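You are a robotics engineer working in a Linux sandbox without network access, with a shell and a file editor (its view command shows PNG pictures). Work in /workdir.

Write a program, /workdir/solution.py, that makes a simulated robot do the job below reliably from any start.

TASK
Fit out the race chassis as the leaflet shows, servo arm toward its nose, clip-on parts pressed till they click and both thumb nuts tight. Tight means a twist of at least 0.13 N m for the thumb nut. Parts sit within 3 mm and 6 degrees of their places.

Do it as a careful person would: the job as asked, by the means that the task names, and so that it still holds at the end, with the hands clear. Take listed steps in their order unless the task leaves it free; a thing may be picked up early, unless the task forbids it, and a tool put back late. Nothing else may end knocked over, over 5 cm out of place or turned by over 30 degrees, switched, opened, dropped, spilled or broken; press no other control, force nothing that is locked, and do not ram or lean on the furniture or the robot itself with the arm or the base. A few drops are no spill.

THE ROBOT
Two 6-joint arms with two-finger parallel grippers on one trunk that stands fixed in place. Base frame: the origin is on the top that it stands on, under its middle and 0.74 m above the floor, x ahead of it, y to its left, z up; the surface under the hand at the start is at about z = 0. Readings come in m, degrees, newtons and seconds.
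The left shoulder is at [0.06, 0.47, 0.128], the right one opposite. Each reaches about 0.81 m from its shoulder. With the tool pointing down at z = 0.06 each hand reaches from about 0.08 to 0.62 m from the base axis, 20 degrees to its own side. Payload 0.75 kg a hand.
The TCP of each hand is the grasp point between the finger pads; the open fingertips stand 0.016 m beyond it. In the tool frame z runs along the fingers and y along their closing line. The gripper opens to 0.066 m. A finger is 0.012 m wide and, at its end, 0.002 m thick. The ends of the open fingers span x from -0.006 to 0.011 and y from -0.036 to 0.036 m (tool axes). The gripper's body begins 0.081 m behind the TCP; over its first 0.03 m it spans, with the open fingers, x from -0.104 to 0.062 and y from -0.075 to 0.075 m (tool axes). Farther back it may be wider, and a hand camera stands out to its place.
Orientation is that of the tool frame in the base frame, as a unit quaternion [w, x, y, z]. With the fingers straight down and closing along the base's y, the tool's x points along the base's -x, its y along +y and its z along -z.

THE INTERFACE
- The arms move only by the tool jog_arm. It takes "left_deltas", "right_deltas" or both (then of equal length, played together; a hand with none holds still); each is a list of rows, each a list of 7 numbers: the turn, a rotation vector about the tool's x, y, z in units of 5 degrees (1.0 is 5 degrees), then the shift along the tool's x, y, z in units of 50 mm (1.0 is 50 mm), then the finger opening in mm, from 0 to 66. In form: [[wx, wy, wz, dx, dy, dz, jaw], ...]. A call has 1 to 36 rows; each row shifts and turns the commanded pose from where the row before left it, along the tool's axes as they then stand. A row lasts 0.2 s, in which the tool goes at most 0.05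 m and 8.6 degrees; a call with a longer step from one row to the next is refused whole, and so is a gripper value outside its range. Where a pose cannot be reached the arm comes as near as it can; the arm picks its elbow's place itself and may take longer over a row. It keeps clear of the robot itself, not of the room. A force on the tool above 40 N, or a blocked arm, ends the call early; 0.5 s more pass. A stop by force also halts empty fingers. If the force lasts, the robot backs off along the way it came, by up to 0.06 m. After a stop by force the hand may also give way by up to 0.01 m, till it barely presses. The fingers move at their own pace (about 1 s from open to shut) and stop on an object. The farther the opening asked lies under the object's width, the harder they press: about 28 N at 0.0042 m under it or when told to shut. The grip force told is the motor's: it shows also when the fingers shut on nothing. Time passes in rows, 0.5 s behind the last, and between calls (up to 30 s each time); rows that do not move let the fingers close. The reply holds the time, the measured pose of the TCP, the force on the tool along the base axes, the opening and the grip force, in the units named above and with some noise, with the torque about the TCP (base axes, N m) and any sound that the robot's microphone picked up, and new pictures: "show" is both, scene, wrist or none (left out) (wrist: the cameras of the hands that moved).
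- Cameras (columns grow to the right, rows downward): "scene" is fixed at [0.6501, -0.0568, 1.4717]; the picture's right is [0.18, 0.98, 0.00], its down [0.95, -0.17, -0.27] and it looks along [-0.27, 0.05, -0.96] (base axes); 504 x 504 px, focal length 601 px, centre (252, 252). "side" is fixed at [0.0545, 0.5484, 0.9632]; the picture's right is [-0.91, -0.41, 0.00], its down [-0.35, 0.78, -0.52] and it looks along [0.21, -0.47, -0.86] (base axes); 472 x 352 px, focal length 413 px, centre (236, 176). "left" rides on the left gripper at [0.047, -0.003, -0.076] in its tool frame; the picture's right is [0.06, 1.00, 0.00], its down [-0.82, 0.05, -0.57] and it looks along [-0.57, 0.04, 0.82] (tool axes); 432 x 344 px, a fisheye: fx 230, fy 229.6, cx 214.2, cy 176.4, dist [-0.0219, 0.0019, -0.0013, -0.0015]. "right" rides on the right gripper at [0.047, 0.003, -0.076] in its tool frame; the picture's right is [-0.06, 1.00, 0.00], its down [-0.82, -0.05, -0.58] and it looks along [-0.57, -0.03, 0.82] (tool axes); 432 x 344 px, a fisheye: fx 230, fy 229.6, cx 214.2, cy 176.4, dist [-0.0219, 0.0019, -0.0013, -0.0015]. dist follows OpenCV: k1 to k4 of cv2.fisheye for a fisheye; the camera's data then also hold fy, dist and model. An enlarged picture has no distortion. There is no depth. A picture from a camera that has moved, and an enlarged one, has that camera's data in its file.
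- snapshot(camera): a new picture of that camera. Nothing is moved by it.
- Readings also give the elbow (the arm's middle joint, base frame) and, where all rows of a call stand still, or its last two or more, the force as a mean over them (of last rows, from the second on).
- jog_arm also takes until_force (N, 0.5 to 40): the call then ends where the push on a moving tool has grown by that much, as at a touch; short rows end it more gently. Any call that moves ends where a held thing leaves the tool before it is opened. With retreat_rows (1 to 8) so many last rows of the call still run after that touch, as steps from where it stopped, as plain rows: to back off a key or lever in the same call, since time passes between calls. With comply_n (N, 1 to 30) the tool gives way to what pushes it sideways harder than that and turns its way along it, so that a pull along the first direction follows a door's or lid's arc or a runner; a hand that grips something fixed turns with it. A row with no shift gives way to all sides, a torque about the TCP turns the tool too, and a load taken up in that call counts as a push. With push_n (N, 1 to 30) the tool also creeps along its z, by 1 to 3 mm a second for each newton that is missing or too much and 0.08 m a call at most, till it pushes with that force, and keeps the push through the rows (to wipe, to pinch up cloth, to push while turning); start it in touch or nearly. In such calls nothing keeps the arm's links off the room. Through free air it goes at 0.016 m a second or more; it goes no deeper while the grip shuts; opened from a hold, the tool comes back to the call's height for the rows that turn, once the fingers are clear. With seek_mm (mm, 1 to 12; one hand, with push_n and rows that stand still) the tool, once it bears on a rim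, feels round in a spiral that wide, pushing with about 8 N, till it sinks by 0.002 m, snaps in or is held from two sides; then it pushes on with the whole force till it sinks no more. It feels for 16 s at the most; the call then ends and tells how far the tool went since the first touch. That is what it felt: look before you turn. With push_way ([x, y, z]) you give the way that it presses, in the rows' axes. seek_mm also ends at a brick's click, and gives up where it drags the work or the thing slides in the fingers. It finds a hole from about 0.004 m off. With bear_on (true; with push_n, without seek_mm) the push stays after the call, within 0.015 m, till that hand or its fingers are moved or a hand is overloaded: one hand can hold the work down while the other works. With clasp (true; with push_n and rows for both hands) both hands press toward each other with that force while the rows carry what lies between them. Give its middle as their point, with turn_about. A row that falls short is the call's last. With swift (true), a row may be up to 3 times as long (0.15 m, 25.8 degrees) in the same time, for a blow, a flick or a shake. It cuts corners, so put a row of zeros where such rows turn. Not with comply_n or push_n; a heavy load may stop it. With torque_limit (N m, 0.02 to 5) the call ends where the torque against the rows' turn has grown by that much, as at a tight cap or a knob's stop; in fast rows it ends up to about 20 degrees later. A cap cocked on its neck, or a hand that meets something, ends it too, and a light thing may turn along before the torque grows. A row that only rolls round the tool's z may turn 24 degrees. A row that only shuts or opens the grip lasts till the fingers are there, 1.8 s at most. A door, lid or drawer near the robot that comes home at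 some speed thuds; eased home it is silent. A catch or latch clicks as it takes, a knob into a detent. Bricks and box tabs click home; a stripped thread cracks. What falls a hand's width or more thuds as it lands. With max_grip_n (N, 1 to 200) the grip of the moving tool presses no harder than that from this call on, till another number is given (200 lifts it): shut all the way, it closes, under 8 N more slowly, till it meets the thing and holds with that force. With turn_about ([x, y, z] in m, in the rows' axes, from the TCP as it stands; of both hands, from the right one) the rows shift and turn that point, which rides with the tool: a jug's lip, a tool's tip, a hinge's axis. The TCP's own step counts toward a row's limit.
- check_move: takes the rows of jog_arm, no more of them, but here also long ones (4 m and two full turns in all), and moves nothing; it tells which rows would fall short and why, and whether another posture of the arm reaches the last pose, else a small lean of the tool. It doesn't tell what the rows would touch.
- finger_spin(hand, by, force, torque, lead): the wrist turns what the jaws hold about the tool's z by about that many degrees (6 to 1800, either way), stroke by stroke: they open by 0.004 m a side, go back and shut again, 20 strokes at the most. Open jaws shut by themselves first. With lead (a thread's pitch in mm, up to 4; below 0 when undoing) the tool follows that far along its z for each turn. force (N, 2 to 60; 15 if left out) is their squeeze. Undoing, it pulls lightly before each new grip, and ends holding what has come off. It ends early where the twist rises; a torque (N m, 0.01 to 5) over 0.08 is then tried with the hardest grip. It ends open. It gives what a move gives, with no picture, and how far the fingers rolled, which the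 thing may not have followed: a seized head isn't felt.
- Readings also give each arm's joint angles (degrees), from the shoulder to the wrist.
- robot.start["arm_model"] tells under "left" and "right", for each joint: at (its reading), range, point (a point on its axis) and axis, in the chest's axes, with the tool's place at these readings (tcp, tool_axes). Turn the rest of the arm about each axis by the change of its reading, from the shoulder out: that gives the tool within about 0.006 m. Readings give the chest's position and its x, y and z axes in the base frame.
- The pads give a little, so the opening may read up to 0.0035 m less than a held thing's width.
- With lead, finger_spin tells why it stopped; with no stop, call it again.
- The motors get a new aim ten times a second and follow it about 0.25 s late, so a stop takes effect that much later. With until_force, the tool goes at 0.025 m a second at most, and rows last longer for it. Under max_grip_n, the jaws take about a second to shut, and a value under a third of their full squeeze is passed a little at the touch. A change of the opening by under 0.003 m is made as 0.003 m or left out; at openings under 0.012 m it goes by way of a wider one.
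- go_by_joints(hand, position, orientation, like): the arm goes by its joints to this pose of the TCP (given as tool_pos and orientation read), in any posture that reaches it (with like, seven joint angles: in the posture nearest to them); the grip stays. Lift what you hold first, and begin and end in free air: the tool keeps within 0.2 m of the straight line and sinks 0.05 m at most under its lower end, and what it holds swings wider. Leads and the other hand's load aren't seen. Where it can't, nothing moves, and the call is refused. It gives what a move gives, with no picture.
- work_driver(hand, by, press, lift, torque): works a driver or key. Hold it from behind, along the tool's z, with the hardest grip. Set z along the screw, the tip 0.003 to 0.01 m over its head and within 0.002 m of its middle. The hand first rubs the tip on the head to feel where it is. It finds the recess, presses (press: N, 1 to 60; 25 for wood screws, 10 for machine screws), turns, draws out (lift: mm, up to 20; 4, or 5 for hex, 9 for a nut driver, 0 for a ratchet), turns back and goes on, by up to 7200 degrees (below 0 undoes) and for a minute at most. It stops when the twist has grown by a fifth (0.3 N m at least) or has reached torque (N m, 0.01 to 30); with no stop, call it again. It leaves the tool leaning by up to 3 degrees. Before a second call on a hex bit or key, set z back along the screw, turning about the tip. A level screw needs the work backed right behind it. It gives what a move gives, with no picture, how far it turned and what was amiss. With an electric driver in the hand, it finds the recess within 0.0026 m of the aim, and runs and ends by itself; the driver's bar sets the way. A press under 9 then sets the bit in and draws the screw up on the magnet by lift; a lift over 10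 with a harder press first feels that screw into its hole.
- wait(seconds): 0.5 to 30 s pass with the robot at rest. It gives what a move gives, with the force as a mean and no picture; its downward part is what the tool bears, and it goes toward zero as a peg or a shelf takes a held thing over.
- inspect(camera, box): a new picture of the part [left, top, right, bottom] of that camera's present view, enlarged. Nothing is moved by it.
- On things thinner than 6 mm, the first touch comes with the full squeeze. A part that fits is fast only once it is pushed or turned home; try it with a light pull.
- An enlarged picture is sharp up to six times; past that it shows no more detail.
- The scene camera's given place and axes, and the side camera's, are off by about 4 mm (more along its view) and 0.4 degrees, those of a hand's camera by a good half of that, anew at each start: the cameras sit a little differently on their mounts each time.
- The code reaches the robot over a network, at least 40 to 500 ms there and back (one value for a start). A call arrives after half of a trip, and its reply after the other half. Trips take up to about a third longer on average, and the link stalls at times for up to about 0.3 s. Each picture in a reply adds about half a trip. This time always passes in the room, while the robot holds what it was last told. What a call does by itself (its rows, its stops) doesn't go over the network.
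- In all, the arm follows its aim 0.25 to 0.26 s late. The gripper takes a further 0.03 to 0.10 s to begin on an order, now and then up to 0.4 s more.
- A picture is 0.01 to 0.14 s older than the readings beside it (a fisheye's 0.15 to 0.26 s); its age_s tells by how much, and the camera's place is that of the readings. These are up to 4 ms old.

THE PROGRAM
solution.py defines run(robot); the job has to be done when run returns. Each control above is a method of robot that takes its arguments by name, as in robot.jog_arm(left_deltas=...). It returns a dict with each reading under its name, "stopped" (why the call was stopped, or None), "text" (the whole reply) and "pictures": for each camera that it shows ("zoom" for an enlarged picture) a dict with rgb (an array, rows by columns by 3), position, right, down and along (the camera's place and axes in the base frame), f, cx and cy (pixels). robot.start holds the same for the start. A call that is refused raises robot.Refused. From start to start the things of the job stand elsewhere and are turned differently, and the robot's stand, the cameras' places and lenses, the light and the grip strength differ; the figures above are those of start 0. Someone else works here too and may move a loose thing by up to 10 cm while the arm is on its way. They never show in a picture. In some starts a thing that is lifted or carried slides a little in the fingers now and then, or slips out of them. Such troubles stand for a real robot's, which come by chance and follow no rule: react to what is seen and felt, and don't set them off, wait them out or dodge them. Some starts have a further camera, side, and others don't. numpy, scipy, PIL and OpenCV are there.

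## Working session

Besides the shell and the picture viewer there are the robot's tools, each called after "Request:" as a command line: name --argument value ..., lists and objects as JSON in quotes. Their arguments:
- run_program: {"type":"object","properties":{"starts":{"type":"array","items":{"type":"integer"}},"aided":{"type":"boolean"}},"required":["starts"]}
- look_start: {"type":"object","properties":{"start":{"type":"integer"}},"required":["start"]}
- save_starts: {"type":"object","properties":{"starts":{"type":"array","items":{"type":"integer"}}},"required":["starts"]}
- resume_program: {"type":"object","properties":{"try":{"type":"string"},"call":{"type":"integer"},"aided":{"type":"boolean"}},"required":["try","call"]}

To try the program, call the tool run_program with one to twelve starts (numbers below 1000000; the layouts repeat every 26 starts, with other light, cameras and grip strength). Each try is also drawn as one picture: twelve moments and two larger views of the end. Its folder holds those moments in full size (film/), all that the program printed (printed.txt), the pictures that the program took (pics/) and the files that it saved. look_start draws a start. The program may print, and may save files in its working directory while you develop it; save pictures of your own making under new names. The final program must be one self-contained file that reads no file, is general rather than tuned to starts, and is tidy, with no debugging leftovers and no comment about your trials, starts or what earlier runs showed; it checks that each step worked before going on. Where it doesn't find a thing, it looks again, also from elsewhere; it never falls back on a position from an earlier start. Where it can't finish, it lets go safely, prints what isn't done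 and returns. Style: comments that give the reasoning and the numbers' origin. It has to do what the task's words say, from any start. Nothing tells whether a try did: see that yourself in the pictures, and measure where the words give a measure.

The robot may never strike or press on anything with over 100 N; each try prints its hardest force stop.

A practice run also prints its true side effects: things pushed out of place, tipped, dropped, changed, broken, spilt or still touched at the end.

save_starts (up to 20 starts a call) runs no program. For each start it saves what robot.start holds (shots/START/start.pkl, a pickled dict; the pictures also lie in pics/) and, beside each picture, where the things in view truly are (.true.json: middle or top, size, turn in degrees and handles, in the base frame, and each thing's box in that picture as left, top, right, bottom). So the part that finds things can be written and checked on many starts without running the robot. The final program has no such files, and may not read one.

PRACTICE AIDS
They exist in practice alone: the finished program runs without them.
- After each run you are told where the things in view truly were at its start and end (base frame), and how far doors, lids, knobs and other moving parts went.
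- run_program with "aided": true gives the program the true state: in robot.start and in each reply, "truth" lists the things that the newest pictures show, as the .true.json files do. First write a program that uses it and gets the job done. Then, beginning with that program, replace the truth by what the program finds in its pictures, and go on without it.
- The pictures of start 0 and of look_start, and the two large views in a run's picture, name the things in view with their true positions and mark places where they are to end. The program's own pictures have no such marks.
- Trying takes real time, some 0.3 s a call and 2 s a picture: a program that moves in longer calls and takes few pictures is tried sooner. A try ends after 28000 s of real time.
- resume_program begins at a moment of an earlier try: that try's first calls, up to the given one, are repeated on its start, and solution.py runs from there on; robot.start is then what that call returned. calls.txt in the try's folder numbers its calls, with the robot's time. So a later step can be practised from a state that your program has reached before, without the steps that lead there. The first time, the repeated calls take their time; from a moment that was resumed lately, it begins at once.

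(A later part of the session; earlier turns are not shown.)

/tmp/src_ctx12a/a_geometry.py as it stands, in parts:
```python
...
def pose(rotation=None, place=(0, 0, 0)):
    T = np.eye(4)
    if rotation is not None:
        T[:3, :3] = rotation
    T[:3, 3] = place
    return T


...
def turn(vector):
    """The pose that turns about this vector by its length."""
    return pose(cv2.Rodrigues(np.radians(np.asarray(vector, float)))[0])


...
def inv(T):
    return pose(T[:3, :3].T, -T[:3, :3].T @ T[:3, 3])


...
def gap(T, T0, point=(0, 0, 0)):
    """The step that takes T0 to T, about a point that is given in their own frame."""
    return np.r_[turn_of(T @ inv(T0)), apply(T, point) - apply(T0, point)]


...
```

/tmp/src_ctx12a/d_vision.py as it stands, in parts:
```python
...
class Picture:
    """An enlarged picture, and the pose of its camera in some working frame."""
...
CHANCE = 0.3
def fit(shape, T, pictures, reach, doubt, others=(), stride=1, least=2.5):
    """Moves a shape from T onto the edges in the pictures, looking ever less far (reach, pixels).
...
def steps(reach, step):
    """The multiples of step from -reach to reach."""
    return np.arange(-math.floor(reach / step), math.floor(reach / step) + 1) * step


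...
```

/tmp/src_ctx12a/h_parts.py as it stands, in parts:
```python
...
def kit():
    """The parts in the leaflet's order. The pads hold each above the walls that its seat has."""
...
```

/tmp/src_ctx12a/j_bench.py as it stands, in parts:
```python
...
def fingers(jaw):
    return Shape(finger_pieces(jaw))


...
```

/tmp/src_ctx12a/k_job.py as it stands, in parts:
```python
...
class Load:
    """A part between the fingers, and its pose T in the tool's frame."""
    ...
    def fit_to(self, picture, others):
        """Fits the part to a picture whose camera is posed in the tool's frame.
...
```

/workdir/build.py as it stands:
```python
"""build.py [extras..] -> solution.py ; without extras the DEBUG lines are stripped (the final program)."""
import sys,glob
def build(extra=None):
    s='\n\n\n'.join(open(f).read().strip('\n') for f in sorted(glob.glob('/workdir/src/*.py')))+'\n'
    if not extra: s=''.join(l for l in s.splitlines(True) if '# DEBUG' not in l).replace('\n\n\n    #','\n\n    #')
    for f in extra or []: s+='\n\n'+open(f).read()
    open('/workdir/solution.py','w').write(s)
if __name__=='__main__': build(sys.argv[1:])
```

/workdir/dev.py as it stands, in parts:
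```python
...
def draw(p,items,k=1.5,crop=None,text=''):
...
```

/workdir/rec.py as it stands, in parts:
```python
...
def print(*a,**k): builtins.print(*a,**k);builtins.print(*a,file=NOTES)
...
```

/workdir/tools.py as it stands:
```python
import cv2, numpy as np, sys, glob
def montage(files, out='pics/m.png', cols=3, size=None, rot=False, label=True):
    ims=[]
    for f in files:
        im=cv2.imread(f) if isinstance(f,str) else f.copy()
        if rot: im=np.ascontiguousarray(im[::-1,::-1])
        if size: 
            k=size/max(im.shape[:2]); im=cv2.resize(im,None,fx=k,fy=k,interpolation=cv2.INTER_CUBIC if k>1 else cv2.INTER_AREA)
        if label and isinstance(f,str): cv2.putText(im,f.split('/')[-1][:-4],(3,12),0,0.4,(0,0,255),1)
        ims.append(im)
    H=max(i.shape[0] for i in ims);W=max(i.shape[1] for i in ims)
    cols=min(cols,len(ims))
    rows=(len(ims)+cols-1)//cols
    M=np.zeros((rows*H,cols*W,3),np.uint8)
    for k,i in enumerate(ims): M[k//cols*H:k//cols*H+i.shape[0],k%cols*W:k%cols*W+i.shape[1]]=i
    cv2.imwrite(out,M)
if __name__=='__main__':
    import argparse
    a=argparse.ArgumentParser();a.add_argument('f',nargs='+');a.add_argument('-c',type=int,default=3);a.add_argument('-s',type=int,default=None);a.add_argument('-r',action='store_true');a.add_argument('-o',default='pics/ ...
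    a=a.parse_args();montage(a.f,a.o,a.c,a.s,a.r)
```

```bash
cd /workdir && cat src/b_shapes.py && grep -n "def which_way" -A45 src/j_bench.py && grep -n "spins" src/*.py && ls runs/*/kept.pkl | wc -l && ls runs/*/kept.pkl | tail -40 | tr '\n' ' '
```

```text
# ----------------------------------------------------------------------------
# Shapes: convex solids and flat marks, with points sampled along their edges.
# ----------------------------------------------------------------------------

def rect(x, y, corner=0.0, at=(0, 0)):
    """Outline of a rectangle, x by y, with rounded corners."""
    arc = (0, 22.5, 45, 67.5, 90) if corner else (45,)
    return np.array([[at[0] + sx * (x / 2 - corner) + corner * math.cos(math.radians(90 * k + a)),
                      at[1] + sy * (y / 2 - corner) + corner * math.sin(math.radians(90 * k + a))]
                     for k, (sx, sy) in enumerate([(1, 1), (-1, 1), (-1, -1), (1, -1)])
                     for a in arc])


def disc(diameter, at=(0, 0), sides=24):
    a = (np.arange(sides) + 0.5) * 2 * np.pi / sides
    return np.c_[np.cos(a), np.sin(a)] * diameter / (1 + math.cos(np.pi / sides)) + at


def ring(outline, level, axis=2):
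    """An outline laid across an axis: (x, y) across z, (y, z) across x, (x, z) across y."""
    return np.insert(np.asarray(outline, float), axis, level, axis=1)


class Solid:
    """The convex body between two rings of corners, grown by a rounding radius.

    edges: which of them show in a picture: 'low', 'high' (both: 'ends') and 'sides'; with
    'outline', only where they lie on the outline.
    """

    def __init__(self, low, high, colour, rounding=0.0, edges='ends sides'):
        self.colour, self.rounding, self.creased, self.tells = colour, rounding, 'outline' not in edges, False
        self.corners = np.r_[low, high]
        middle = self.corners.mean(0)
        self.bounds = self.corners + rounding * np.sign(self.corners - middle)
        low2, high2 = np.roll(low, -1, 0), np.roll(high, -1, 0)
        self.faces = [low, high] + list(np.stack([low, low2, high2, high], 1))
        normals = unit([np.cross(f - f[0], np.roll(f, -1, 0) - f[0]).sum(0) for f in self.faces])
        anchors = np.array([f.mean(0) for f in self.faces])
        normals *= np.sign(((anchors - middle) * normals).sum(1))[:, None]
        self.planes = np.c_[normals, (normals * anchors).sum(1) + rounding]
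        self.edges = []
        for k, side in enumerate(normals[2:]):
            if 'ends' in edges or 'low' in edges:
                self.edges.append((low[k], low2[k], side, normals[0]))
            if 'ends' in edges or 'high' in edges:
                self.edges.append((high[k], high2[k], side, normals[1]))
            if 'sides' in edges:
                self.edges.append((low[k], high[k], side, normals[2:][k - 1]))


class Mark:
    """A flat patch on a face: a label, a stripe, the mouth of a hole."""

    def __init__(self, corners, normal, colour):
        self.colour, self.rounding, self.planes, self.creased = colour, 0.0, None, True
        self.corners, self.tells = corners, False
        self.faces, self.normal = [corners], np.asarray(normal, float)
        self.edges = [(a, b, self.normal, self.normal)
                      for a, b in zip(corners, np.roll(corners, -1, 0))]


def prism(outline, low, high, colour, axis=2, edges='ends sides'):
    return Solid(ring(outline, low, axis), ring(outline, high, axis), colour, edges=edges)


def rod(diameter, low, high, colour, at=(0, 0), axis=2, edges='ends sides', tip=None):
    """A cylinder, or a cone if the diameter of its tip is given."""
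    sides = 32 if diameter > 25 else 24 if diameter > 9 else 16
    return Solid(ring(disc(diameter, at, sides), low, axis),
                 ring(disc(tip or diameter, at, sides), high, axis), colour, edges=edges)


def box(x, y, low, high, colour, at=(0, 0), rounding=0.0, edges='ends sides'):
    outline = rect(x - 2 * rounding, y - 2 * rounding, at=at)
    return Solid(ring(outline, low + rounding), ring(outline, high - rounding), colour,
                 rounding, edges)


def mark(outline, level, colour, axis=2, facing=1):
    return Mark(ring(outline, level, axis), np.eye(3)[axis] * facing, colour)


def telling(*pieces):
    """The small pieces by which alone one can tell which way round a part lies."""
    for piece in pieces:
        piece.tells = True
    return list(pieces)


class Shape:
    """A rigid set of solids and marks, with a sample every so many mm along their edges.

    Each sample has a point, its edge's way (along), the normals of the faces that meet there
    (n1, n2), the way out of the body, and a share: under 1 where its edge is short.
    """

    def __init__(self, pieces, spacing=1.5):
        self.solids = [p for p in pieces if p.planes is not None]
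        self.planes = np.concatenate([s.planes for s in self.solids])
        self.first_plane = np.cumsum([0] + [len(s.planes) for s in self.solids[:-1]])
        # For lines of sight, a rounded solid counts as the largest sharp one that fits in it.
        self.cores = self.planes.astype(np.float32)
        self.cores[:, 3] -= np.concatenate([[0.43 * s.rounding] * len(s.planes) for s in self.solids])
        self.corners = np.concatenate([s.bounds for s in self.solids])
        self.middle = (self.corners.min(0) + self.corners.max(0)) / 2
        self.radius = np.linalg.norm(self.corners - self.middle, axis=1).max()
        rows = []
        for index, piece in enumerate(pieces):
            centre = piece.corners.mean(0)
            for a, b, n1, n2 in piece.edges:
                count = max(1, round(length(b - a) / spacing))
                along = unit(b - a)
                out = (a + b) / 2 - centre if piece.planes is None else n1 + n2
                out = unit(out - along * (out @ along))
                share = min(1.0, length(b - a) / spacing)
                for t in (np.arange(count) + 0.5) / count:
                    rows.append(np.r_[a + t * (b - a), along, n1, n2, out,
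                                      piece.rounding, share, index])
        rows = np.array(rows).reshape(-1, 18)
        self.point, self.along, self.n1, self.n2, self.out = np.split(rows[:, :15], 5, axis=1)
        self.rounding, self.share, self.piece = rows[:, 15], rows[:, 16], rows[:, 17].astype(int)
        self.is_mark = np.array([p.planes is None for p in pieces])[self.piece]
        self.colour = np.array([p.colour for p in pieces])[self.piece]
        self.tells = np.array([p.tells for p in pieces])[self.piece]
        # Facets that meet at under 25 degrees stand for a round face, which has no crease.
        self.sharp = self.is_mark | ((self.n1 * self.n2).sum(1) < math.cos(math.radians(25)))
        self.sharp &= np.array([p.creased for p in pieces])[self.piece]

    def apart(self, T, U):
        """How far the shape's corners lie apart in two poses, at the most."""
        return np.linalg.norm(apply(T, self.corners) - apply(U, self.corners), axis=1).max()

    def spans(self, eye, points, grow=0.0):
        """Where the rays from eye (0) to points (1) enter and leave each solid."""
        planes = self.cores
        rate = (points - eye).astype(np.float32) @ planes[:, :3].T
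        rate[np.abs(rate) < 1e-9] = 1e-9
        t = (planes[:, 3] + np.float32(grow) - planes[:, :3] @ eye.astype(np.float32)) / rate
        return (np.maximum.reduceat(np.where(rate < 0, t, 0), self.first_plane, axis=1),
                np.minimum.reduceat(np.where(rate > 0, t, 9), self.first_plane, axis=1))

    def hides(self, eye, points, grow=-0.15):
        enter, leave = self.spans(eye, points, grow)
        return ((enter < leave) & (enter < 1)).any(1)

    def distance(self, points):
        """Distance of points from the shape; a little short of the truth off its edges."""
        over = points @ self.planes[:, :3].T - self.planes[:, 3]
        return np.maximum.reduceat(over, self.first_plane, axis=1).min(1)

    def edge_points(self, eye, which):
        """The chosen samples as seen from eye: place, outward way, is outline, faces the eye."""
        sight = unit(eye - self.point[which])
        out, along = self.out[which], self.along[which]
        c1, c2 = (self.n1[which] * sight).sum(1), (self.n2[which] * sight).sum(1)
        outline = (c1 > 0) != (c2 > 0)
        across = unit(np.cross(along, sight))
        across *= np.where((across * out).sum(1) < 0, -1, 1)[:, None]
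        # The outline of a rounded edge lies where the line of sight grazes it.
        place = self.point[which] + self.rounding[which, None] * np.where(outline[:, None], across, out)
        # A crease next to a face that is seen edge-on (7 degrees) can't be told from the outline,
        # and the marks on such a face (17 degrees) run into one line.
        crease = self.sharp[which] & (np.minimum(c1, c2) > np.where(self.is_mark[which], 0.3, 0.12))
        return place, across, outline, outline | crease
```

```bash
cd /workdir && cat src/j_bench.py; grep -n "spins" src/*.py; ls runs/*/kept.pkl | wc -l; ls runs/*/kept.pkl | tail -50 | tr '\n' ' '
```

```text
# ----------------------------------------------------------------------------
# The bench: finding out where everything is. That is done with the hand cameras; the fixed
# ones are too far off to show the small parts well, and only tell where something has fallen.
# ----------------------------------------------------------------------------

class Trouble(Exception):
    """A step didn't work, and has to be tried anew."""


class GivenUp(Exception):
    """The job can't be finished."""


def obstacle(*solids):
    return Shape([prism(outline, low, high, 'any', axis, edges='') for outline, low, high, axis in solids])


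# Where the hands must not go, with a margin; the sizes are read off the cameras' pictures.
TABLE = obstacle((rect(2000, 2000), -50, 0, 2))
POLE = obstacle((disc(110), 0, 45, 2), (rect(60, 60), 0, 900, 2))
ARM_FOOT = obstacle((disc(220), 0, 45, 2), (disc(160), 45, 220, 2))
# From the chassis: the leaflet on its stand behind the jig (a wedge that keeps the hand's
# body off it), the wiring chart at the far left, and the back wall.
LEAFLET_ENDS = (-235, 270)
FURNITURE = obstacle(([(205, 45), (275, 280), (370, 45)], *LEAFLET_ENDS, 1),
                     (rect(230, 320, at=(225, 750)), 0, 270, 2), (rect(100, 2000, at=(460, 0)), 0, 900, 2))
# The two wooden boards that the parts are laid out on.
BOARDS = [Shape([box(x, y, 0, 6, 'brass', edges='high')], 4) for x, y in [(270, 160), (320, 176)]]

# Middles of the pictures that cover the boards, and then the bench round them, from the chassis.
NEAR_TILES = [(x, y * side) for side in (1, -1) for x, y in [(-55, 260), (125, 260), (125, 420), (-55, 420)]]
FAR_TILES = [(x, y * side) for side in (-1, 1) for x, y in
             [(170, 520), (20, 520), (-120, 520), (240, 350), (-190, 270), (-200, 90), (200, 90)]]


@functools.cache
def fingers(jaw):
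    return Shape(finger_pieces(jaw))


def fingers_of(arm, tool=None):
    return fingers(round(arm.width)), arm.tool if tool is None else tool


def unlikeliness(spot, part):
    """How badly a patch's size suits a part. A patch that is cut off may be any amount too small."""
    if spot.colour != part.colour:
        return np.inf
    excess = math.log(spot.area / part.area)
    misfit = abs(excess) if spot.whole else 0.7 + max(excess, -0.3 * excess)
    # Labels and shadows also pass for grey, so the coloured parts are settled first.
    return misfit + 0.3 * (spot.colour == 'grey')


class Bench:
    """What is known of the chassis and the parts, and the looking that finds it out."""

    def __init__(self, robot):
        self.robot, self.sounds = robot, []
        self.arms = [Arm(robot, 'left', self.sounds), Arm(robot, 'right', self.sounds)]
        self.frame, self.chassis = Shape(chassis_pieces(), 3), None
        self.parts, self.boards, self.active = kit(), [], self.arms[1]
        self.outlooks, self.surveyed = {}, []

    def note(self, *words):  # DEBUG
        pass  # DEBUG
    show = keep = note  # DEBUG

    # What is known

    def place_of(self, part):
        return part.T if part.seat is None else self.chassis @ part.seat

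    def objects(self, but=None):
        """The chassis and the parts, each as a shape with its pose."""
        return [(self.frame, self.chassis)] + [(p.shape, self.place_of(p)) for p in self.parts
                                               if p is not but and self.place_of(p) is not None]

    def near(self, point, but=None):
        return [(shape, T) for shape, T in self.objects(but)
                if length(apply(T, shape.middle) - point) < 130 + shape.radius]

    def obstacles(self, but=None, ground=0.0):
        """All that a hand must keep off; ground lifts the table and the boards."""
        return ([(shape, shift(z=ground) @ T) for shape, T in [(TABLE, pose())] + self.boards]
                + [(POLE, pose()), (FURNITURE, shift(*self.chassis[:2, 3]))]
                + [(ARM_FOOT, shift(*arm.shoulder[:2])) for arm in self.arms] + self.objects(but))

    def missing(self):
        return [part for part in self.parts if self.place_of(part) is None]

    # Getting a view

    def use(self, arm):
        """Only one arm at a time is out over the bench."""
        if self.active is not arm:
            self.park(self.active)
        self.active = arm
        return arm

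    @staticmethod
    def park(arm):
        """High up in front of its own shoulder, a hand is clear of the work and of the other arm."""
        arm.travel(shift(210, -450 * arm.side, 250) @ upright(0), jaw=OPEN)

    def arm_for(self, point):
        return min(self.arms, key=lambda arm: length(point - arm.shoulder))

    def face(self, arm, point, distance, slant, heading):
        """Brings the camera to bear on a point from this heading (0: from the shoulder), or near it."""
        things, bearing = self.obstacles(), math.degrees(math.atan2(*(point - arm.shoulder)[1::-1]))
        changes_of_view = grid(steps(160, 20), steps(30, 10))
        for off, more in sorted(changes_of_view, key=lambda c: abs(c[0]) + 2.5 * abs(c[1])):
            T = arm.viewpoint(point, distance, bearing + heading + off, slant + more)
            hand = apply(T, hand_points(OPEN))
            # Parts that aren't found yet stand 50 mm high at the most.
            if arm.solve(T) is not None and hand[:, 2].min() > 58 and clearance(hand, things) > 9:
                # A short way beyond the chassis' ends needs no detour upward.
                stay_low = (length(gap(T, arm.tool)[3:]) < 200
                            and min(abs(U[1, 3] - self.chassis[1, 3]) for U in (T, arm.tool)) > 250)
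                self.use(arm).travel(T, OPEN, min(TRAVEL_HEIGHT, T[2, 3]) if stay_low else TRAVEL_HEIGHT)
                return True
        return False

    def pictures_of(self, arm, point, size, distance, slant, headings):
        return [arm.zoom(point, size) for heading in headings
                if self.face(arm, point, distance, slant, heading)]

    # The chassis and the boards

    def find_chassis(self, arm):
        """Looks over the middle of the bench, and from elsewhere if the chassis isn't there."""
        for y, yaw, slant in [(0, 55, 40), (0, 30, 30), (-120, 55, 40), (120, 55, 40)]:
            point = np.array([340, y, CHASSIS_HEIGHT])
            T = arm.viewpoint(point, 400, yaw * arm.side, slant)
            if arm.solve(T) is None:
                continue
            arm.travel(T, OPEN)
            picture = arm.zoom(point, 600)
            yaws = range(0, 360, 5) if self.chassis is None else turn_of(self.chassis)[2] + steps(10, 5)
            found = search(self.frame, [shift(*point) @ turn(Z * a) for a in yaws],
                           grid(steps(100, 4), steps(160, 4), [0]), [picture.overhead(point, 760, 1.25)],
                           2.5, stride=3)
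            seen = max((fit(self.frame, T, [picture], 12, (3, 3, 3, 10, 10, 10)) for _, T in found),
                       key=lambda f: f.support)
            self.note('overview', arm.name, seen.support, seen.T[:3, 3])  # DEBUG
            if seen.support > 0.5:
                return picture, seen
        raise Trouble("the chassis can't be found")

    def calibrate(self):
        """Looks at the chassis from all round with both hands, and fits the arms to what they see."""
        sightings = []

        def add(arm, picture, seen):
            sightings.append((arm, arm.reading, inv(picture.frame) @ seen.T, seen.information))
            self.chassis = calibrate(self.arms, seen.T if self.chassis is None else self.chassis,
                                     self.frame.middle, sightings)

        for arm in self.arms:
            add(arm, *self.find_chassis(self.use(arm)))
            own = -arm.side
            for k, (yaw, slant, distance, y) in enumerate(CALIBRATION_VIEWS):
                # A view that is out of reach is moved toward the arm's own side.
                for inward in range(0, 161, 20):
                    point = self.chassis[:3, 3] + (-inward / 3, (y + inward) * own, 10)
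                    T = arm.viewpoint(point, distance, yaw * own, slant)
                    if arm.solve(T) is not None:
                        arm.travel(T)
                        picture = arm.zoom(point, 260)
                        guess = slide(self.frame, self.chassis, picture, point, 75 if k < 3 else 30)
                        seen = fit(self.frame, guess, [picture], 14, (3, 3, 3, 10, 10, 10))
                        self.note('cal', arm.name, seen.support)  # DEBUG
                        if seen.support > 0.5:
                            add(arm, picture, seen)
                        break

    def find_board(self, arm):
        """The board on this arm's side of the chassis, if there is one."""
        point = np.r_[self.chassis[:2, 3] + (10, -315 * arm.side), 6]
        poses = [shift(*point[:2]) @ turn(Z * a) for a in steps(30, 2.5)]
        shifts, doubt = grid(steps(90, 3), steps(90, 3), [0]), (0.5, 0.5, 5, 9, 9, 1)
        for heading in (0, 50, -50):
            for picture in self.pictures_of(arm, point, 460, 400, 20, [heading]):
                plan = picture.overhead(point, 640, 1.25)
                fits = [(fit(board, T, [picture], 10, doubt, [fingers_of(arm)]), board) for board in BOARDS
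                        for _, T in search(board, poses, shifts, [plan], 2.5, keep=2)]
                seen, board = max(fits, key=lambda f: weight_of(f[0]))
                self.note('board', seen.support, BOARDS.index(board), gap(seen.T, shift(*point[:2])))  # DEBUG
                self.show([picture], board, seen.T)  # DEBUG
                if seen.support > 0.45:
                    return [(board, shift(*seen.T[:2, 3]) @ turn(Z * turn_of(seen.T)[2]))]
        return []

    def look_at_chassis(self, arm, part, also_hiding=()):
        """Renews the chassis' pose, as this camera sees it from where it is now."""
        seat = apply(self.chassis, part.seats[0][:3, 3])
        point = seat + unit((arm.eye[:3, 3] - seat) * (1, 1, 0)) * 15
        picture = arm.zoom(point, 190)
        others = [fingers_of(arm), *also_hiding] + self.objects()[1:]
        seen = fit(self.frame, self.chassis, [picture], 9, (0.25, 0.25, 0.5, 1.5, 1.5, 1), others)
        if seen.support < 0.7:
            # The chassis has some play on its jig; a wall's width off, half of its edges still fit.
            poses = [self.chassis @ turn(Z * a) for a in steps(5, 1)]
            shifts = grid(steps(14, 1), steps(14, 1), [0])
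            for _, T in search(self.frame, poses, shifts, [picture], 0.9, others):
                again = fit(self.frame, T, [picture], 9, (0.25, 0.25, 1.5, 3, 3, 1), others)
                seen = again if again.support > seen.support + 0.04 else seen
        self.note('chassis', seen.support, round(seen.count), gap(seen.T, self.chassis, part.seats[0][:3, 3]))  # DEBUG
        self.show([picture], self.frame, seen.T, others)  # DEBUG
        self.keep('chassis', part.name, self.chassis, picture)  # DEBUG
        self.chassis = seen.T
        return picture

    # The parts

    def spots_at(self, place):
        """The patches in one picture of 270 mm round a place on the bench."""
        point = np.r_[place[:2], 15]
        arm, spots = self.arm_for(point), []
        for picture in self.pictures_of(arm, point, 270, 320, 20, [0]):
            hidden = silhouette(picture, [(self.frame, self.chassis), fingers_of(arm)], 4)
            spots += spots_in(picture, hidden, point[2])
            self.show([picture], None, None)  # DEBUG
            self.keep('tile', picture, arm.tool, self.chassis)  # DEBUG
        return spots

    def in_range(self, point):
        """Whether a point lies on the bench's bare top; other things, and a green mat, lie beyond."""
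        x, y = point[:2] - self.chassis[:2, 3]
        return point[0] > -20 and x < 330 and -600 < y < 540

    def explains(self, spot):
        """Whether a patch belongs to a part that is found already."""
        eye = spot.picture.frame[:3, 3]
        behind = spot.picture.on_level(spot.picture.project(spot.place), -5)
        return any(shape.hides(apply(inv(T), eye), apply(inv(T), [behind]), grow=2)[0]
                   for shape, T in self.objects()[1:])

    def identify(self, arm, point, parts, reach, aloft=False):
        """Takes a close look at a point, and notes which of these parts lies there, and how."""
        radius = max(part.shape.radius for part in parts)

        def look(headings):
            return self.pictures_of(arm, point, 2 * (radius + reach) + 20, 150 + radius, 32, headings)

        pictures = look((-45, 45))
        if not pictures:
            return None
        others, fits = self.near(point, parts[0]), []
        # Most parts lie flat, so that is tried for all of them before anything else.
        for stages, part in itertools.product((slice(1), slice(1, None)), parts):
            fits += [(seen, part) for seen in recognise(part, pictures, point, reach, others, aloft, stages)]
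            seen, part = max(fits, key=lambda f: weight_of(f[0]))
            if seen.support > part.clear + 0.15:
                break
        self.note('identify', [p.name for p in parts], part.name, seen.support, apply(seen.T, part.shape.middle), tilt_of(seen.T))  # DEBUG
        self.keep('identify', [p.name for p in parts], point, reach, pictures, part.name, seen.T)  # DEBUG
        share = max(colour_share(part, seen.T, picture, [(fingers(OPEN), picture.frame @ inv(arm.mount))])
                    for picture in pictures)
        self.note('   colour', share, part.share)  # DEBUG
        if seen.support < part.clear or share < 0.6 * part.share:
            self.show(pictures, part.shape, seen.T)  # DEBUG
            return None
        seen, in_doubt = which_way(part, seen.T, pictures, others)
        if in_doubt:
            pictures += look((135, -135))
            seen, _ = which_way(part, seen.T, pictures, others)
        self.note('   way', seen.support, in_doubt, tilt_of(seen.T), turn_of(seen.T)[2])  # DEBUG
        self.show(pictures, part.shape, seen.T)  # DEBUG
        part.is_at(seen.T)
        part.seen_by = {arm}
        return part

    def search_at(self, places):
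        """Looks over these places, and then closely at the patches that may be missing parts."""
        spots = [spot for place in places for spot in self.spots_at(place)]
        centres, tried = [place[:2] for place in places], []
        while spots and self.missing():
            def rank(spot):
                # The leaflet is full of small drawings, so what lies about there comes last.
                x, y = spot.place[:2] - self.chassis[:2, 3]
                return (min(unlikeliness(spot, part) for part in self.missing())
                        + 0.25 * (self.arm_for(spot.place) is not self.active)
                        + 0.8 * (x > 170 and LEAFLET_ENDS[0] < y < LEAFLET_ENDS[1]))

            spot = min(spots, key=rank)
            # That is a patch five times too large or too small for any of them.
            if rank(spot) > 1.6:
                return
            spots.remove(spot)
            if not self.in_range(spot.place) or self.explains(spot) or any(
                    length(spot.place - place) < 15 for place in tried):
                continue
            if not spot.whole and min(length(spot.place[:2] - centre) for centre in centres) > 60:
                centres.append(spot.place[:2])
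                spots += self.spots_at(spot.place) if len(centres) < len(places) + 6 else []
                continue
            kinds = {part.name: part for part in self.missing()[::-1]}.values()
            parts = sorted((part for part in kinds if unlikeliness(spot, part) < rank(spot) + 0.7),
                           key=lambda part: unlikeliness(spot, part))
            # The less of a part a patch covers, the farther it may lie from its middle.
            reach = 9 + parts[0].shape.radius * (0.25 + max(0.0, 0.8 - spot.area / parts[0].area))
            self.note('spot', spot.colour, spot.place, round(spot.area), spot.whole, rank(spot))  # DEBUG
            if not self.identify(self.arm_for(spot.place), spot.place, parts, reach):
                tried.append(spot.place)

    def take_stock(self):
        middle = self.chassis[:2, 3]
        self.boards = [board for arm in self.arms[::-1] for board in self.find_board(arm)]
        self.search_at([middle + tile for tile in NEAR_TILES])

    def look_on_seat(self, arm, part):
        point = apply(self.chassis @ part.seats[0], part.shape.middle + Z * part.entry / 2)
        if self.face(arm, point, 150 + part.shape.radius, 32, 0):
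            self.look_at_chassis(arm, part)
        return self.identify(arm, point, [part], 12, aloft=True)

    def survey(self):
        """The fixed cameras' pictures of the chassis and its jig, with both hands out of the way."""
        self.park(self.active)
        corners, pictures = apply(self.chassis, grid((-160, 160), (-250, 220), (-28, 70))), []
        for name, data in self.robot.start['pictures'].items():
            if name in ('scene', 'side'):
                whole = Picture(data, camera_pose(data))
                pixels = np.clip(whole.project(corners), 0, whole.size).astype(int)
                box = self.outlooks.setdefault(name, np.r_[pixels.min(0), pixels.max(0)].tolist())
                if min(box[2] - box[0], box[3] - box[1]) > 40:
                    data = self.robot.inspect(camera=name, box=box)['pictures']['zoom']
                    pictures.append(Picture(data, camera_pose(data)))
        return pictures

    def resting_places(self, part, picture, pixel):
        """Points on a line of sight, 20 mm apart or more; first those at which a part is borne."""
        points = np.array([picture.on_level(pixel, height) for height in range(125, 4, -3)])
        sunk = points - Z * np.ptp(part.shape.corners, axis=0).min() / 2
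        things, places = [(TABLE, pose())] + self.boards + self.objects(part), []
        gaps = np.array([clearance(point[None], things) for point in sunk])
        for point in points[np.argsort(np.maximum(np.abs(gaps), 2), kind='stable')]:
            if all(length(point - place) > 20 for place in places):
                places.append(point)
        return places[:3]

    def look_on_chassis(self, part):
        """Looks closely at what has changed on the chassis and its jig since the part was taken."""
        clues = []
        for before, after in zip(self.surveyed, self.survey()):
            # The chassis shows how far off the camera's told place is.
            guess = slide(self.frame, self.chassis, before, self.chassis[:3, 3], 21)
            seen = fit(self.frame, guess, [before], 8, (0.5, 0.5, 1, 5, 5, 2), self.objects()[1:])
            after.frame = self.chassis @ inv(seen.T) @ before.frame
            grain = length(after.frame[:3, 3] - self.chassis[:3, 3]) / after.f
            self.keep('survey', part.name, before, after, self.chassis)  # DEBUG
            for weight, pixel in changes(before, after):
                places = self.resting_places(part, after, pixel)
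                clues += [(weight * grain ** 2 * 0.4 ** rank, place) for rank, place in enumerate(places)]
        tried = []
        for weight, place in sorted(clues, key=lambda clue: -clue[0]):
            if part.T is None and len(tried) < 5 and all(length(place - other) > 12 for other in tried):
                tried.append(place)
                self.note('clue', round(weight), place)  # DEBUG
                self.identify(self.arm_for(place), place, [part], 10 + part.shape.radius / 3, aloft=True)

    def look_for(self, part):
        """Searches where a part was last seen, then round there, then all over the bench."""
        middle, rounds = self.chassis[:2, 3], []
        if part.last_seen is not None:
            last = part.last_seen[:2]
            if length(last - apply(self.chassis @ part.seats[0], part.shape.middle)[:2]) < 30:
                self.look_on_seat(self.active, part)
            rounds = [[last], list(last + grid((-90, 90), (-90, 90))), list(middle + NEAR_TILES)]
        if part.T is None and part.dropped:
            self.look_on_chassis(part)
        for places in rounds + [[middle + tile] for tile in FAR_TILES] + [list(middle + NEAR_TILES)]:
            if part.T is None:
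                self.search_at(places)
        if part.T is None and not part.dropped:
            # It may have fallen unnoticed, or have been laid on the jig.
            part.dropped = True
            self.look_for(part)
        if part.T is None:
            raise GivenUp(f"the {part.name} can't be found")
src/h_parts.py:78:        self.spins = {'servo arm': steps(16, 8), 'nut': steps(9, 4.5)}.get(name, [0])
src/k_job.py:41:                 for pitch in steps(24, min(8, 130 / shape.radius)) for spin in self.part.spins]
src/k_job.py:355:                poses = [self.chassis @ seat @ turn(Z * spin) for spin in part.spins]
src/k_job.py:375:                 for spin in part.spins]
85
runs/032_start27/kept.pkl runs/032_start3/kept.pkl runs/032_start31/kept.pkl runs/032_start37/kept.pkl runs/032_start8/kept.pkl runs/033_start3/kept.pkl runs/034_start3/kept.pkl runs/035_start3/kept.pkl runs/036_start3/kept.pkl runs/037_start3/kept.pkl runs/038_start3/kept.pkl runs/039_start3/kept.pkl runs/040_start3/kept.pkl runs/041_start3/kept.pkl runs/042_start3/kept.pkl runs/043_start54/kept.pkl runs/043_start57/kept.pkl runs/043_start62/kept.pkl runs/043_start64/kept.pkl runs/043_start65/kept.pkl runs/043_start66/kept.pkl runs/043_start72/kept.pkl runs/043_start73/kept.pkl runs/043_start74/kept.pkl runs/043_start78/kept.pkl runs/044_start102/kept.pkl runs/044_start79/kept.pkl runs/044_start81/kept.pkl runs/044_start82/kept.pkl runs/044_start84/kept.pkl runs/044_start86/kept.pkl runs/044_start87/kept.pkl runs/044_start89/kept.pkl runs/047_start102/kept.pkl runs/048_start102/kept.pkl runs/049_start86/kept.pkl runs/050_start101/kept.pkl runs/050_start103/kept.pkl runs/050_start112/kept.pkl runs/050_start128/kept.pkl runs/050_start85/kept.pkl runs/050_start93/kept.pkl runs/050_start94/kept.pkl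 runs/050_start95/kept.pkl runs/050_start96/kept.pkl runs/050_start97/kept.pkl runs/051_start93/kept.pkl runs/052_start18/kept.pkl runs/053_start18/kept.pkl runs/054_start18/kept.pkl 
```

```bash
cd /workdir && python build.py rec.py
```

```text
(no output)
```

Request:
run_program --starts '[145,144]'

```text
start 145: the program ran to its end; ended at 1760 s after 961 calls; force stops 0; side effects: none; picture: runs/057_start145/film.png
truly, at the start (base frame, m): steering servo middle [0.233, 0.32, 0.028], turned -82.0 degrees; radio receiver middle [0.324, 0.429, 0.012], turned -159.0 degrees; speed controller middle [0.383, 0.317, 0.017], turned -13.0 degrees; brushless motor middle [0.234, -0.321, 0.024], turned -90.0 degrees; race battery middle [0.207, -0.222, 0.019], turned -106.0 degrees; battery brace middle [0.301, -0.307, 0.014], turned -177.0 degrees; buggy wing middle [0.411, -0.238, 0.02], turned -90.0 degrees; servo arm middle [0.403, 0.38, 0.013], turned 161.0 degrees; receiver cover middle [0.3, 0.371, 0.017], turned -88.0 degrees; cooling fan middle [0.463, 0.308, 0.012], turned 13.0 degrees; heat sink middle [0.429, -0.373, 0.019], turned -61.0 degrees; thumb nut middle [0.231, 0.383, 0.013], turned -10.0 degrees; thumb nut middle [0.435, 0.257, 0.009], turned -179.0 degrees; wing clamp middle [0.461, 0.387, 0.013], turned -60.0 degrees; race chassis middle [0.325, 0.035, 0.052], turned -90.0 degrees; set-up jig middle [0.325, 0.046, 0.007], turned -90.0 degrees
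truly, at the end (base frame, m): steering servo middle [0.325, 0.149, 0.05], turned -90.0 degrees; radio receiver middle [0.295, 0.105, 0.036], turned -90.0 degrees; speed controller middle [0.354, 0.105, 0.039], turned -90.0 degrees; brushless motor middle [0.319, -0.026, 0.046], turned -90.0 degrees; race battery middle [0.324, 0.036, 0.041], turned -90.0 degrees; battery brace middle [0.324, 0.036, 0.06], turned 90.0 degrees; buggy wing middle [0.325, -0.152, 0.101], turned -90.0 degrees; servo arm middle [0.335, 0.157, 0.074], turned -89.0 degrees; receiver cover middle [0.296, 0.104, 0.039], turned 90.0 degrees; cooling fan middle [0.354, 0.105, 0.053], turned 90.0 degrees; heat sink middle [0.325, -0.026, 0.055], turned -90.0 degrees; thumb nut middle [0.385, 0.036, 0.063], turned -42.0 degrees; thumb nut middle [0.265, 0.036, 0.063], turned -131.0 degrees; wing clamp middle [0.325, -0.14, 0.097], turned -90.0 degrees; sensor plug middle [0.235, 0.535, 0.006], turned 90.0 degrees; sensor plug middle [0.235, 0.577, 0.006], turned 90.0 degrees
brace: stopped in row 7 (right hand): the held thing left the tool; the commanded pose is now the measured one; trying again
The chassis is fitted out.
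cpu 115 calls 962

start 144: the program ran to its end; ended at 1912 s after 985 calls; force stops 0; side effects: none; picture: runs/057_start144/film.png
truly, at the start (base frame, m): steering servo middle [0.44, 0.367, 0.028], turned 141.0 degrees; radio receiver middle [0.217, 0.364, 0.014], turned -87.0 degrees; speed controller middle [0.464, 0.274, 0.017], turned -49.0 degrees; brushless motor middle [0.264, -0.342, 0.024], turned -93.0 degrees; race battery middle [0.235, -0.249, 0.019], turned 36.0 degrees; battery brace middle [0.495, -0.372, 0.014], turned 174.0 degrees; buggy wing middle [0.45, -0.257, 0.02], turned 87.0 degrees; servo arm middle [0.269, 0.263, 0.013], turned -56.0 degrees; receiver cover middle [0.283, 0.37, 0.017], turned -87.0 degrees; cooling fan middle [0.368, 0.432, 0.01], turned -159.0 degrees; heat sink middle [0.355, -0.318, 0.022], turned 163.0 degrees; thumb nut middle [0.219, 0.424, 0.008], turned 52.0 degrees; thumb nut middle [0.318, 0.279, 0.013], turned 18.0 degrees; wing clamp middle [0.437, 0.448, 0.008], turned 84.0 degrees; race chassis middle [0.325, 0.035, 0.052], turned -90.0 degrees; set-up jig middle [0.325, 0.046, 0.007], turned -90.0 degrees
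truly, at the end (base frame, m): steering servo middle [0.324, 0.15, 0.05], turned -90.0 degrees; radio receiver middle [0.295, 0.106, 0.036], turned -90.0 degrees; speed controller middle [0.354, 0.105, 0.039], turned 90.0 degrees; brushless motor middle [0.317, -0.024, 0.046], turned -90.0 degrees; race battery middle [0.324, 0.037, 0.041], turned -90.0 degrees; battery brace middle [0.324, 0.037, 0.06], turned -90.0 degrees; buggy wing middle [0.324, -0.151, 0.101], turned -90.0 degrees; servo arm middle [0.334, 0.158, 0.074], turned -90.0 degrees; receiver cover middle [0.295, 0.105, 0.039], turned -90.0 degrees; cooling fan middle [0.354, 0.105, 0.053], turned 0.0 degrees; heat sink middle [0.324, -0.025, 0.055], turned 90.0 degrees; thumb nut middle [0.264, 0.037, 0.063], turned 107.0 degrees; thumb nut middle [0.384, 0.037, 0.063], turned 24.0 degrees; wing clamp middle [0.324, -0.139, 0.097], turned -90.0 degrees; sensor plug middle [0.235, 0.535, 0.006], turned 90.0 degrees; sensor plug middle [0.235, 0.577, 0.006], turned 90.0 degrees
nut: out of reach; trying again
nut: out of reach; trying again
nut: out of reach; trying again
nut: out of reach; trying again
The chassis is fitted out.
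cpu 140 calls 986
```

```bash
cd /workdir && export OMP_NUM_THREADS=1 OPENBLAS_NUM_THREADS=1 && cat > t50.py <<'EOF'
from dev import *
K=pickle.load(open('runs/057_start145/kept.pkl','rb'))
H=[k for k in K if k[1]=='hand' and k[2]=='servo arm']
mount=H[0][5]['frame'];T0=H[0][7];w=H[0][6];print(len(H),w,T0)
part=[p for p in kit() if p.name=='servo arm'][0]
def pic(n):
    d=json.load(open(f'runs/056_start145/pics/{n}_zoom.json'));d['rgb']=cv2.imread(f'runs/056_start145/pics/{n}_zoom.png')[...,::-1].copy();return Picture(d,mount)
others=[(fingers(round(w)),pose())]
load=Load(None,part,T0,16,False);ims=[]
for n in (388,392,397):
    p=pic(n);t=time.time();s=load.fit_to(p,others);print(n,s.support,s.count,gap(s.T,T0),time.time()-t);ims.append(draw(p,[(part.shape,s.T,others)],1,text='%.2f'%s.support))
    if n==388: T1=s.T
for n in (388,392,397):
    p=pic(n);print(n)
    for spin in steps(64,8):
        f=fit(part.shape,T1@turn(Z*spin),[p],12,(1.2,5,3,3,0.7,3),others);print('  ',spin,round(f.support,2),round(f.count),round((f.support-CHANCE)*f.count,1),gap(inv(T1)@f.T,pose()))
cv2.imwrite('pics/m.png',np.hstack(ims))
EOF
python t50.py; grep -n -B6 -A2 "out of reach" runs/057_start144/notes.txt | cut -c1-200 | head -60
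```

```text
3 14.6 [[-0.26 -0.96 -0.   -0.71]
 [-0.96  0.26  0.   -0.24]
 [-0.    0.   -1.   18.77]
 [ 0.    0.    0.    1.  ]]
388 0.7597245881752733 94.83958799524615 [ 0.27 -0.41 15.16  0.95 -0.06  1.26] 0.15020322799682617
392 0.4866827531413576 94.83958799524615 [-0.02 -0.96 15.73  1.1  -0.03  1.48] 0.12945199012756348
397 0.47654395453236226 94.83958799524615 [-0.03 -0.99 14.65  1.09 -0.03  1.49] 0.12972402572631836
388
   -64 0.65 67 23.6 [  0.24  -0.   -63.86   0.03   0.02   0.05]
   -56 0.65 66 23.0 [  0.17   0.04 -55.99   0.02   0.01   0.04]
   -48 0.64 68 23.4 [  0.25  -0.05 -48.03   0.03   0.     0.09]
   -40 0.61 71 22.3 [  0.2    0.04 -39.97   0.02   0.02   0.05]
   -32 0.62 73 23.0 [  0.22  -0.03 -31.4    0.02   0.01   0.06]
   -24 0.54 83 20.0 [  0.23  -0.09 -23.35   0.03   0.03   0.03]
   -16 0.49 97 18.3 [  0.12  -0.07 -14.27   0.02   0.02   0.02]
   -8 0.45 98 14.7 [ 0.23 -0.15 -8.23  0.04  0.01  0.08]
   0 0.76 95 43.7 [ 0.   -0.1   0.07  0.03 -0.    0.  ]
   8 0.48 98 18.0 [ 0.1  -0.17  6.88  0.04  0.04 -0.03]
   16 0.49 95 17.7 [ 0.16 -0.09 14.2   0.02  0.01  0.06]
   24 0.54 83 20.0 [-0.03 -0.18 24.91  0.04  0.04 -0.09]
   32 0.59 76 21.8 [ 0.15 -0.12 31.72  0.02  0.02  0.03]
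   40 0.61 73 23.0 [ 0.09 -0.18 40.79  0.03  0.02  0.01]
   48 0.66 68 24.4 [ 0.12 -0.13 47.69  0.02  0.01  0.05]
   56 0.64 69 23.5 [ 0.12 -0.2  56.27  0.03  0.02  0.05]
   64 0.66 65 23.3 [ 0.13 -0.13 64.01  0.02  0.01  0.05]
392
   -64 0.69 67 26.2 [  0.4    0.58 -63.64  -0.05  -0.11  -0.28]
   -56 0.68 66 24.9 [  0.42   0.49 -56.57  -0.04  -0.15  -0.23]
   -48 0.65 68 24.1 [  0.43   0.51 -47.99  -0.05  -0.13  -0.25]
   -40 0.6 70 21.2 [  0.56   0.42 -39.96  -0.03  -0.13  -0.23]
   -32 0.61 76 23.6 [  0.59   0.32 -29.75  -0.03  -0.13  -0.24]
   -24 0.56 84 21.5 [  0.49   0.36 -22.89  -0.05  -0.11  -0.32]
   -16 0.49 92 17.7 [  0.58   0.31 -15.66  -0.04  -0.15  -0.22]
   -8 0.51 97 20.2 [ 0.62  0.25 -4.83 -0.05 -0.09 -0.33]
   0 0.49 95 18.3 [ 0.61  0.25 -1.16 -0.04 -0.14 -0.23]
   8 0.51 97 19.9 [ 0.58  0.2  10.51 -0.05 -0.12 -0.29]
   16 0.47 97 16.5 [ 0.59  0.1  15.75 -0.03 -0.11 -0.32]
   24 0.73 84 35.8 [ 0.53 -0.01 24.46 -0.01 -0.11 -0.36]
   32 0.6 77 22.8 [ 0.65  0.02 31.93 -0.03 -0.13 -0.26]
   40 0.63 72 23.8 [ 0.72  0.06 38.92 -0.05 -0.13 -0.24]
   48 0.65 68 24.0 [ 0.67 -0.05 47.98 -0.04 -0.14 -0.24]
   56 0.66 69 25.1 [ 0.68 -0.03 56.   -0.05 -0.11 -0.29]
   64 0.67 65 23.9 [ 0.63 -0.17 63.98 -0.03 -0.15 -0.21]
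397
   -64 0.68 67 25.6 [  0.37   0.54 -63.96  -0.04  -0.13  -0.27]
   -56 0.66 66 23.5 [  0.34   0.46 -55.98  -0.04  -0.11  -0.33]
   -48 0.67 68 25.1 [  0.44   0.45 -47.99  -0.04  -0.11  -0.3 ]
   -40 0.62 70 22.6 [  0.49   0.45 -39.99  -0.04  -0.12  -0.27]
   -32 0.63 73 24.5 [  0.48   0.39 -32.97  -0.04  -0.11  -0.31]
   -24 0.57 80 21.4 [  0.54   0.38 -24.82  -0.04  -0.14  -0.22]
   -16 0.48 97 17.6 [  0.58   0.26 -15.13  -0.03  -0.13  -0.25]
   -8 0.52 98 21.9 [ 0.55  0.19 -7.13 -0.03 -0.14 -0.26]
   0 0.49 95 18.0 [ 0.64  0.22  0.72 -0.04 -0.13 -0.25]
   8 0.5 97 18.9 [ 0.54  0.17 10.61 -0.04 -0.14 -0.27]
   16 0.46 97 15.7 [ 0.57  0.14 17.89 -0.04 -0.11 -0.34]
   24 0.74 84 36.6 [ 0.45 -0.01 24.51 -0.01 -0.12 -0.35]
   32 0.59 77 22.1 [ 0.68  0.05 31.99 -0.04 -0.13 -0.24]
   40 0.65 72 24.9 [ 0.68  0.04 39.04 -0.05 -0.15 -0.22]
   48 0.63 68 22.5 [ 0.64  0.   47.97 -0.05 -0.11 -0.32]
   56 0.66 69 25.0 [ 0.65 -0.05 55.99 -0.04 -0.12 -0.28]
   64 0.67 65 24.0 [ 0.58 -0.06 63.98 -0.04 -0.11 -0.32]
257-[528] seated 0.43 -1.04 0.69
258-[532] chassis 0.75 280 [ 0.04 -0.1  -0.01  0.69  0.21 -0.05]
259-[533] on seat 0.81
260-[533] sits 0.15 -0.53 3.05
261-[538] plan nut left seat 1.11 pad [0. 0. 9.] w 18.6 ground -0.26 tilts 19.13 0.11
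262-[542] hover 0.6 [-0.54  0.11  0.02 -0.11  0.91 -0.11]
263:nut: out of reach; trying again
264-[549] spot green [209.84 425.27  15.  ] 320 True 0.06
265-[553] identify ['nut'] nut 0.55 [211.81 423.22   8.09] 18.97
266-[553]    colour 0.97 0.9
267-[553]    way 0.55 False 18.97 142.41
268-[553] plan nut left seat 0.97 pad [0. 0. 9.] w 18.6 ground -0.35 tilts 18.97 0.11
269-[557] hover 0.57 [-0.49  0.46 -0.23 -0.31  0.43  0.04]
270:nut: out of reach; trying again
271-[564] spot green [209.98 424.95  15.  ] 320 True 0.06
272-[568] identify ['nut'] nut 0.57 [211.83 423.04   8.11] 18.9
273-[568]    colour 0.97 0.9
274-[568]    way 0.56 False 18.89 164.42
275-[568] plan nut left seat 1.33 pad [0. 0. 9.] w 18.6 ground -0.35 tilts 9.37 9.89
276-[572] hover 0.6 [-0.1   0.76 -0.24  1.14  0.38 -0.1 ]
277:nut: out of reach; trying again
278-[579] spot green [210.04 425.35  15.  ] 318 True 0.06
279-[583] identify ['nut'] nut 0.55 [211.74 423.13   8.33] 18.93
280-[583]    colour 0.97 0.9
281-[583]    way 0.55 False 18.93 164.41
282-[583] plan nut left seat 1.35 pad [0. 0. 9.] w 18.6 ground -0.09 tilts 5.3 14.92
283-[587] hover 0.6 [-1.88 -0.16  0.11 -0.33  0.63 -0.25]
284:nut: out of reach; trying again
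285-[594] spot green [209.95 425.32  15.  ] 318 True 0.06
286-[598] identify ['nut'] nut 0.54 [211.66 423.09   7.87] 18.86
```

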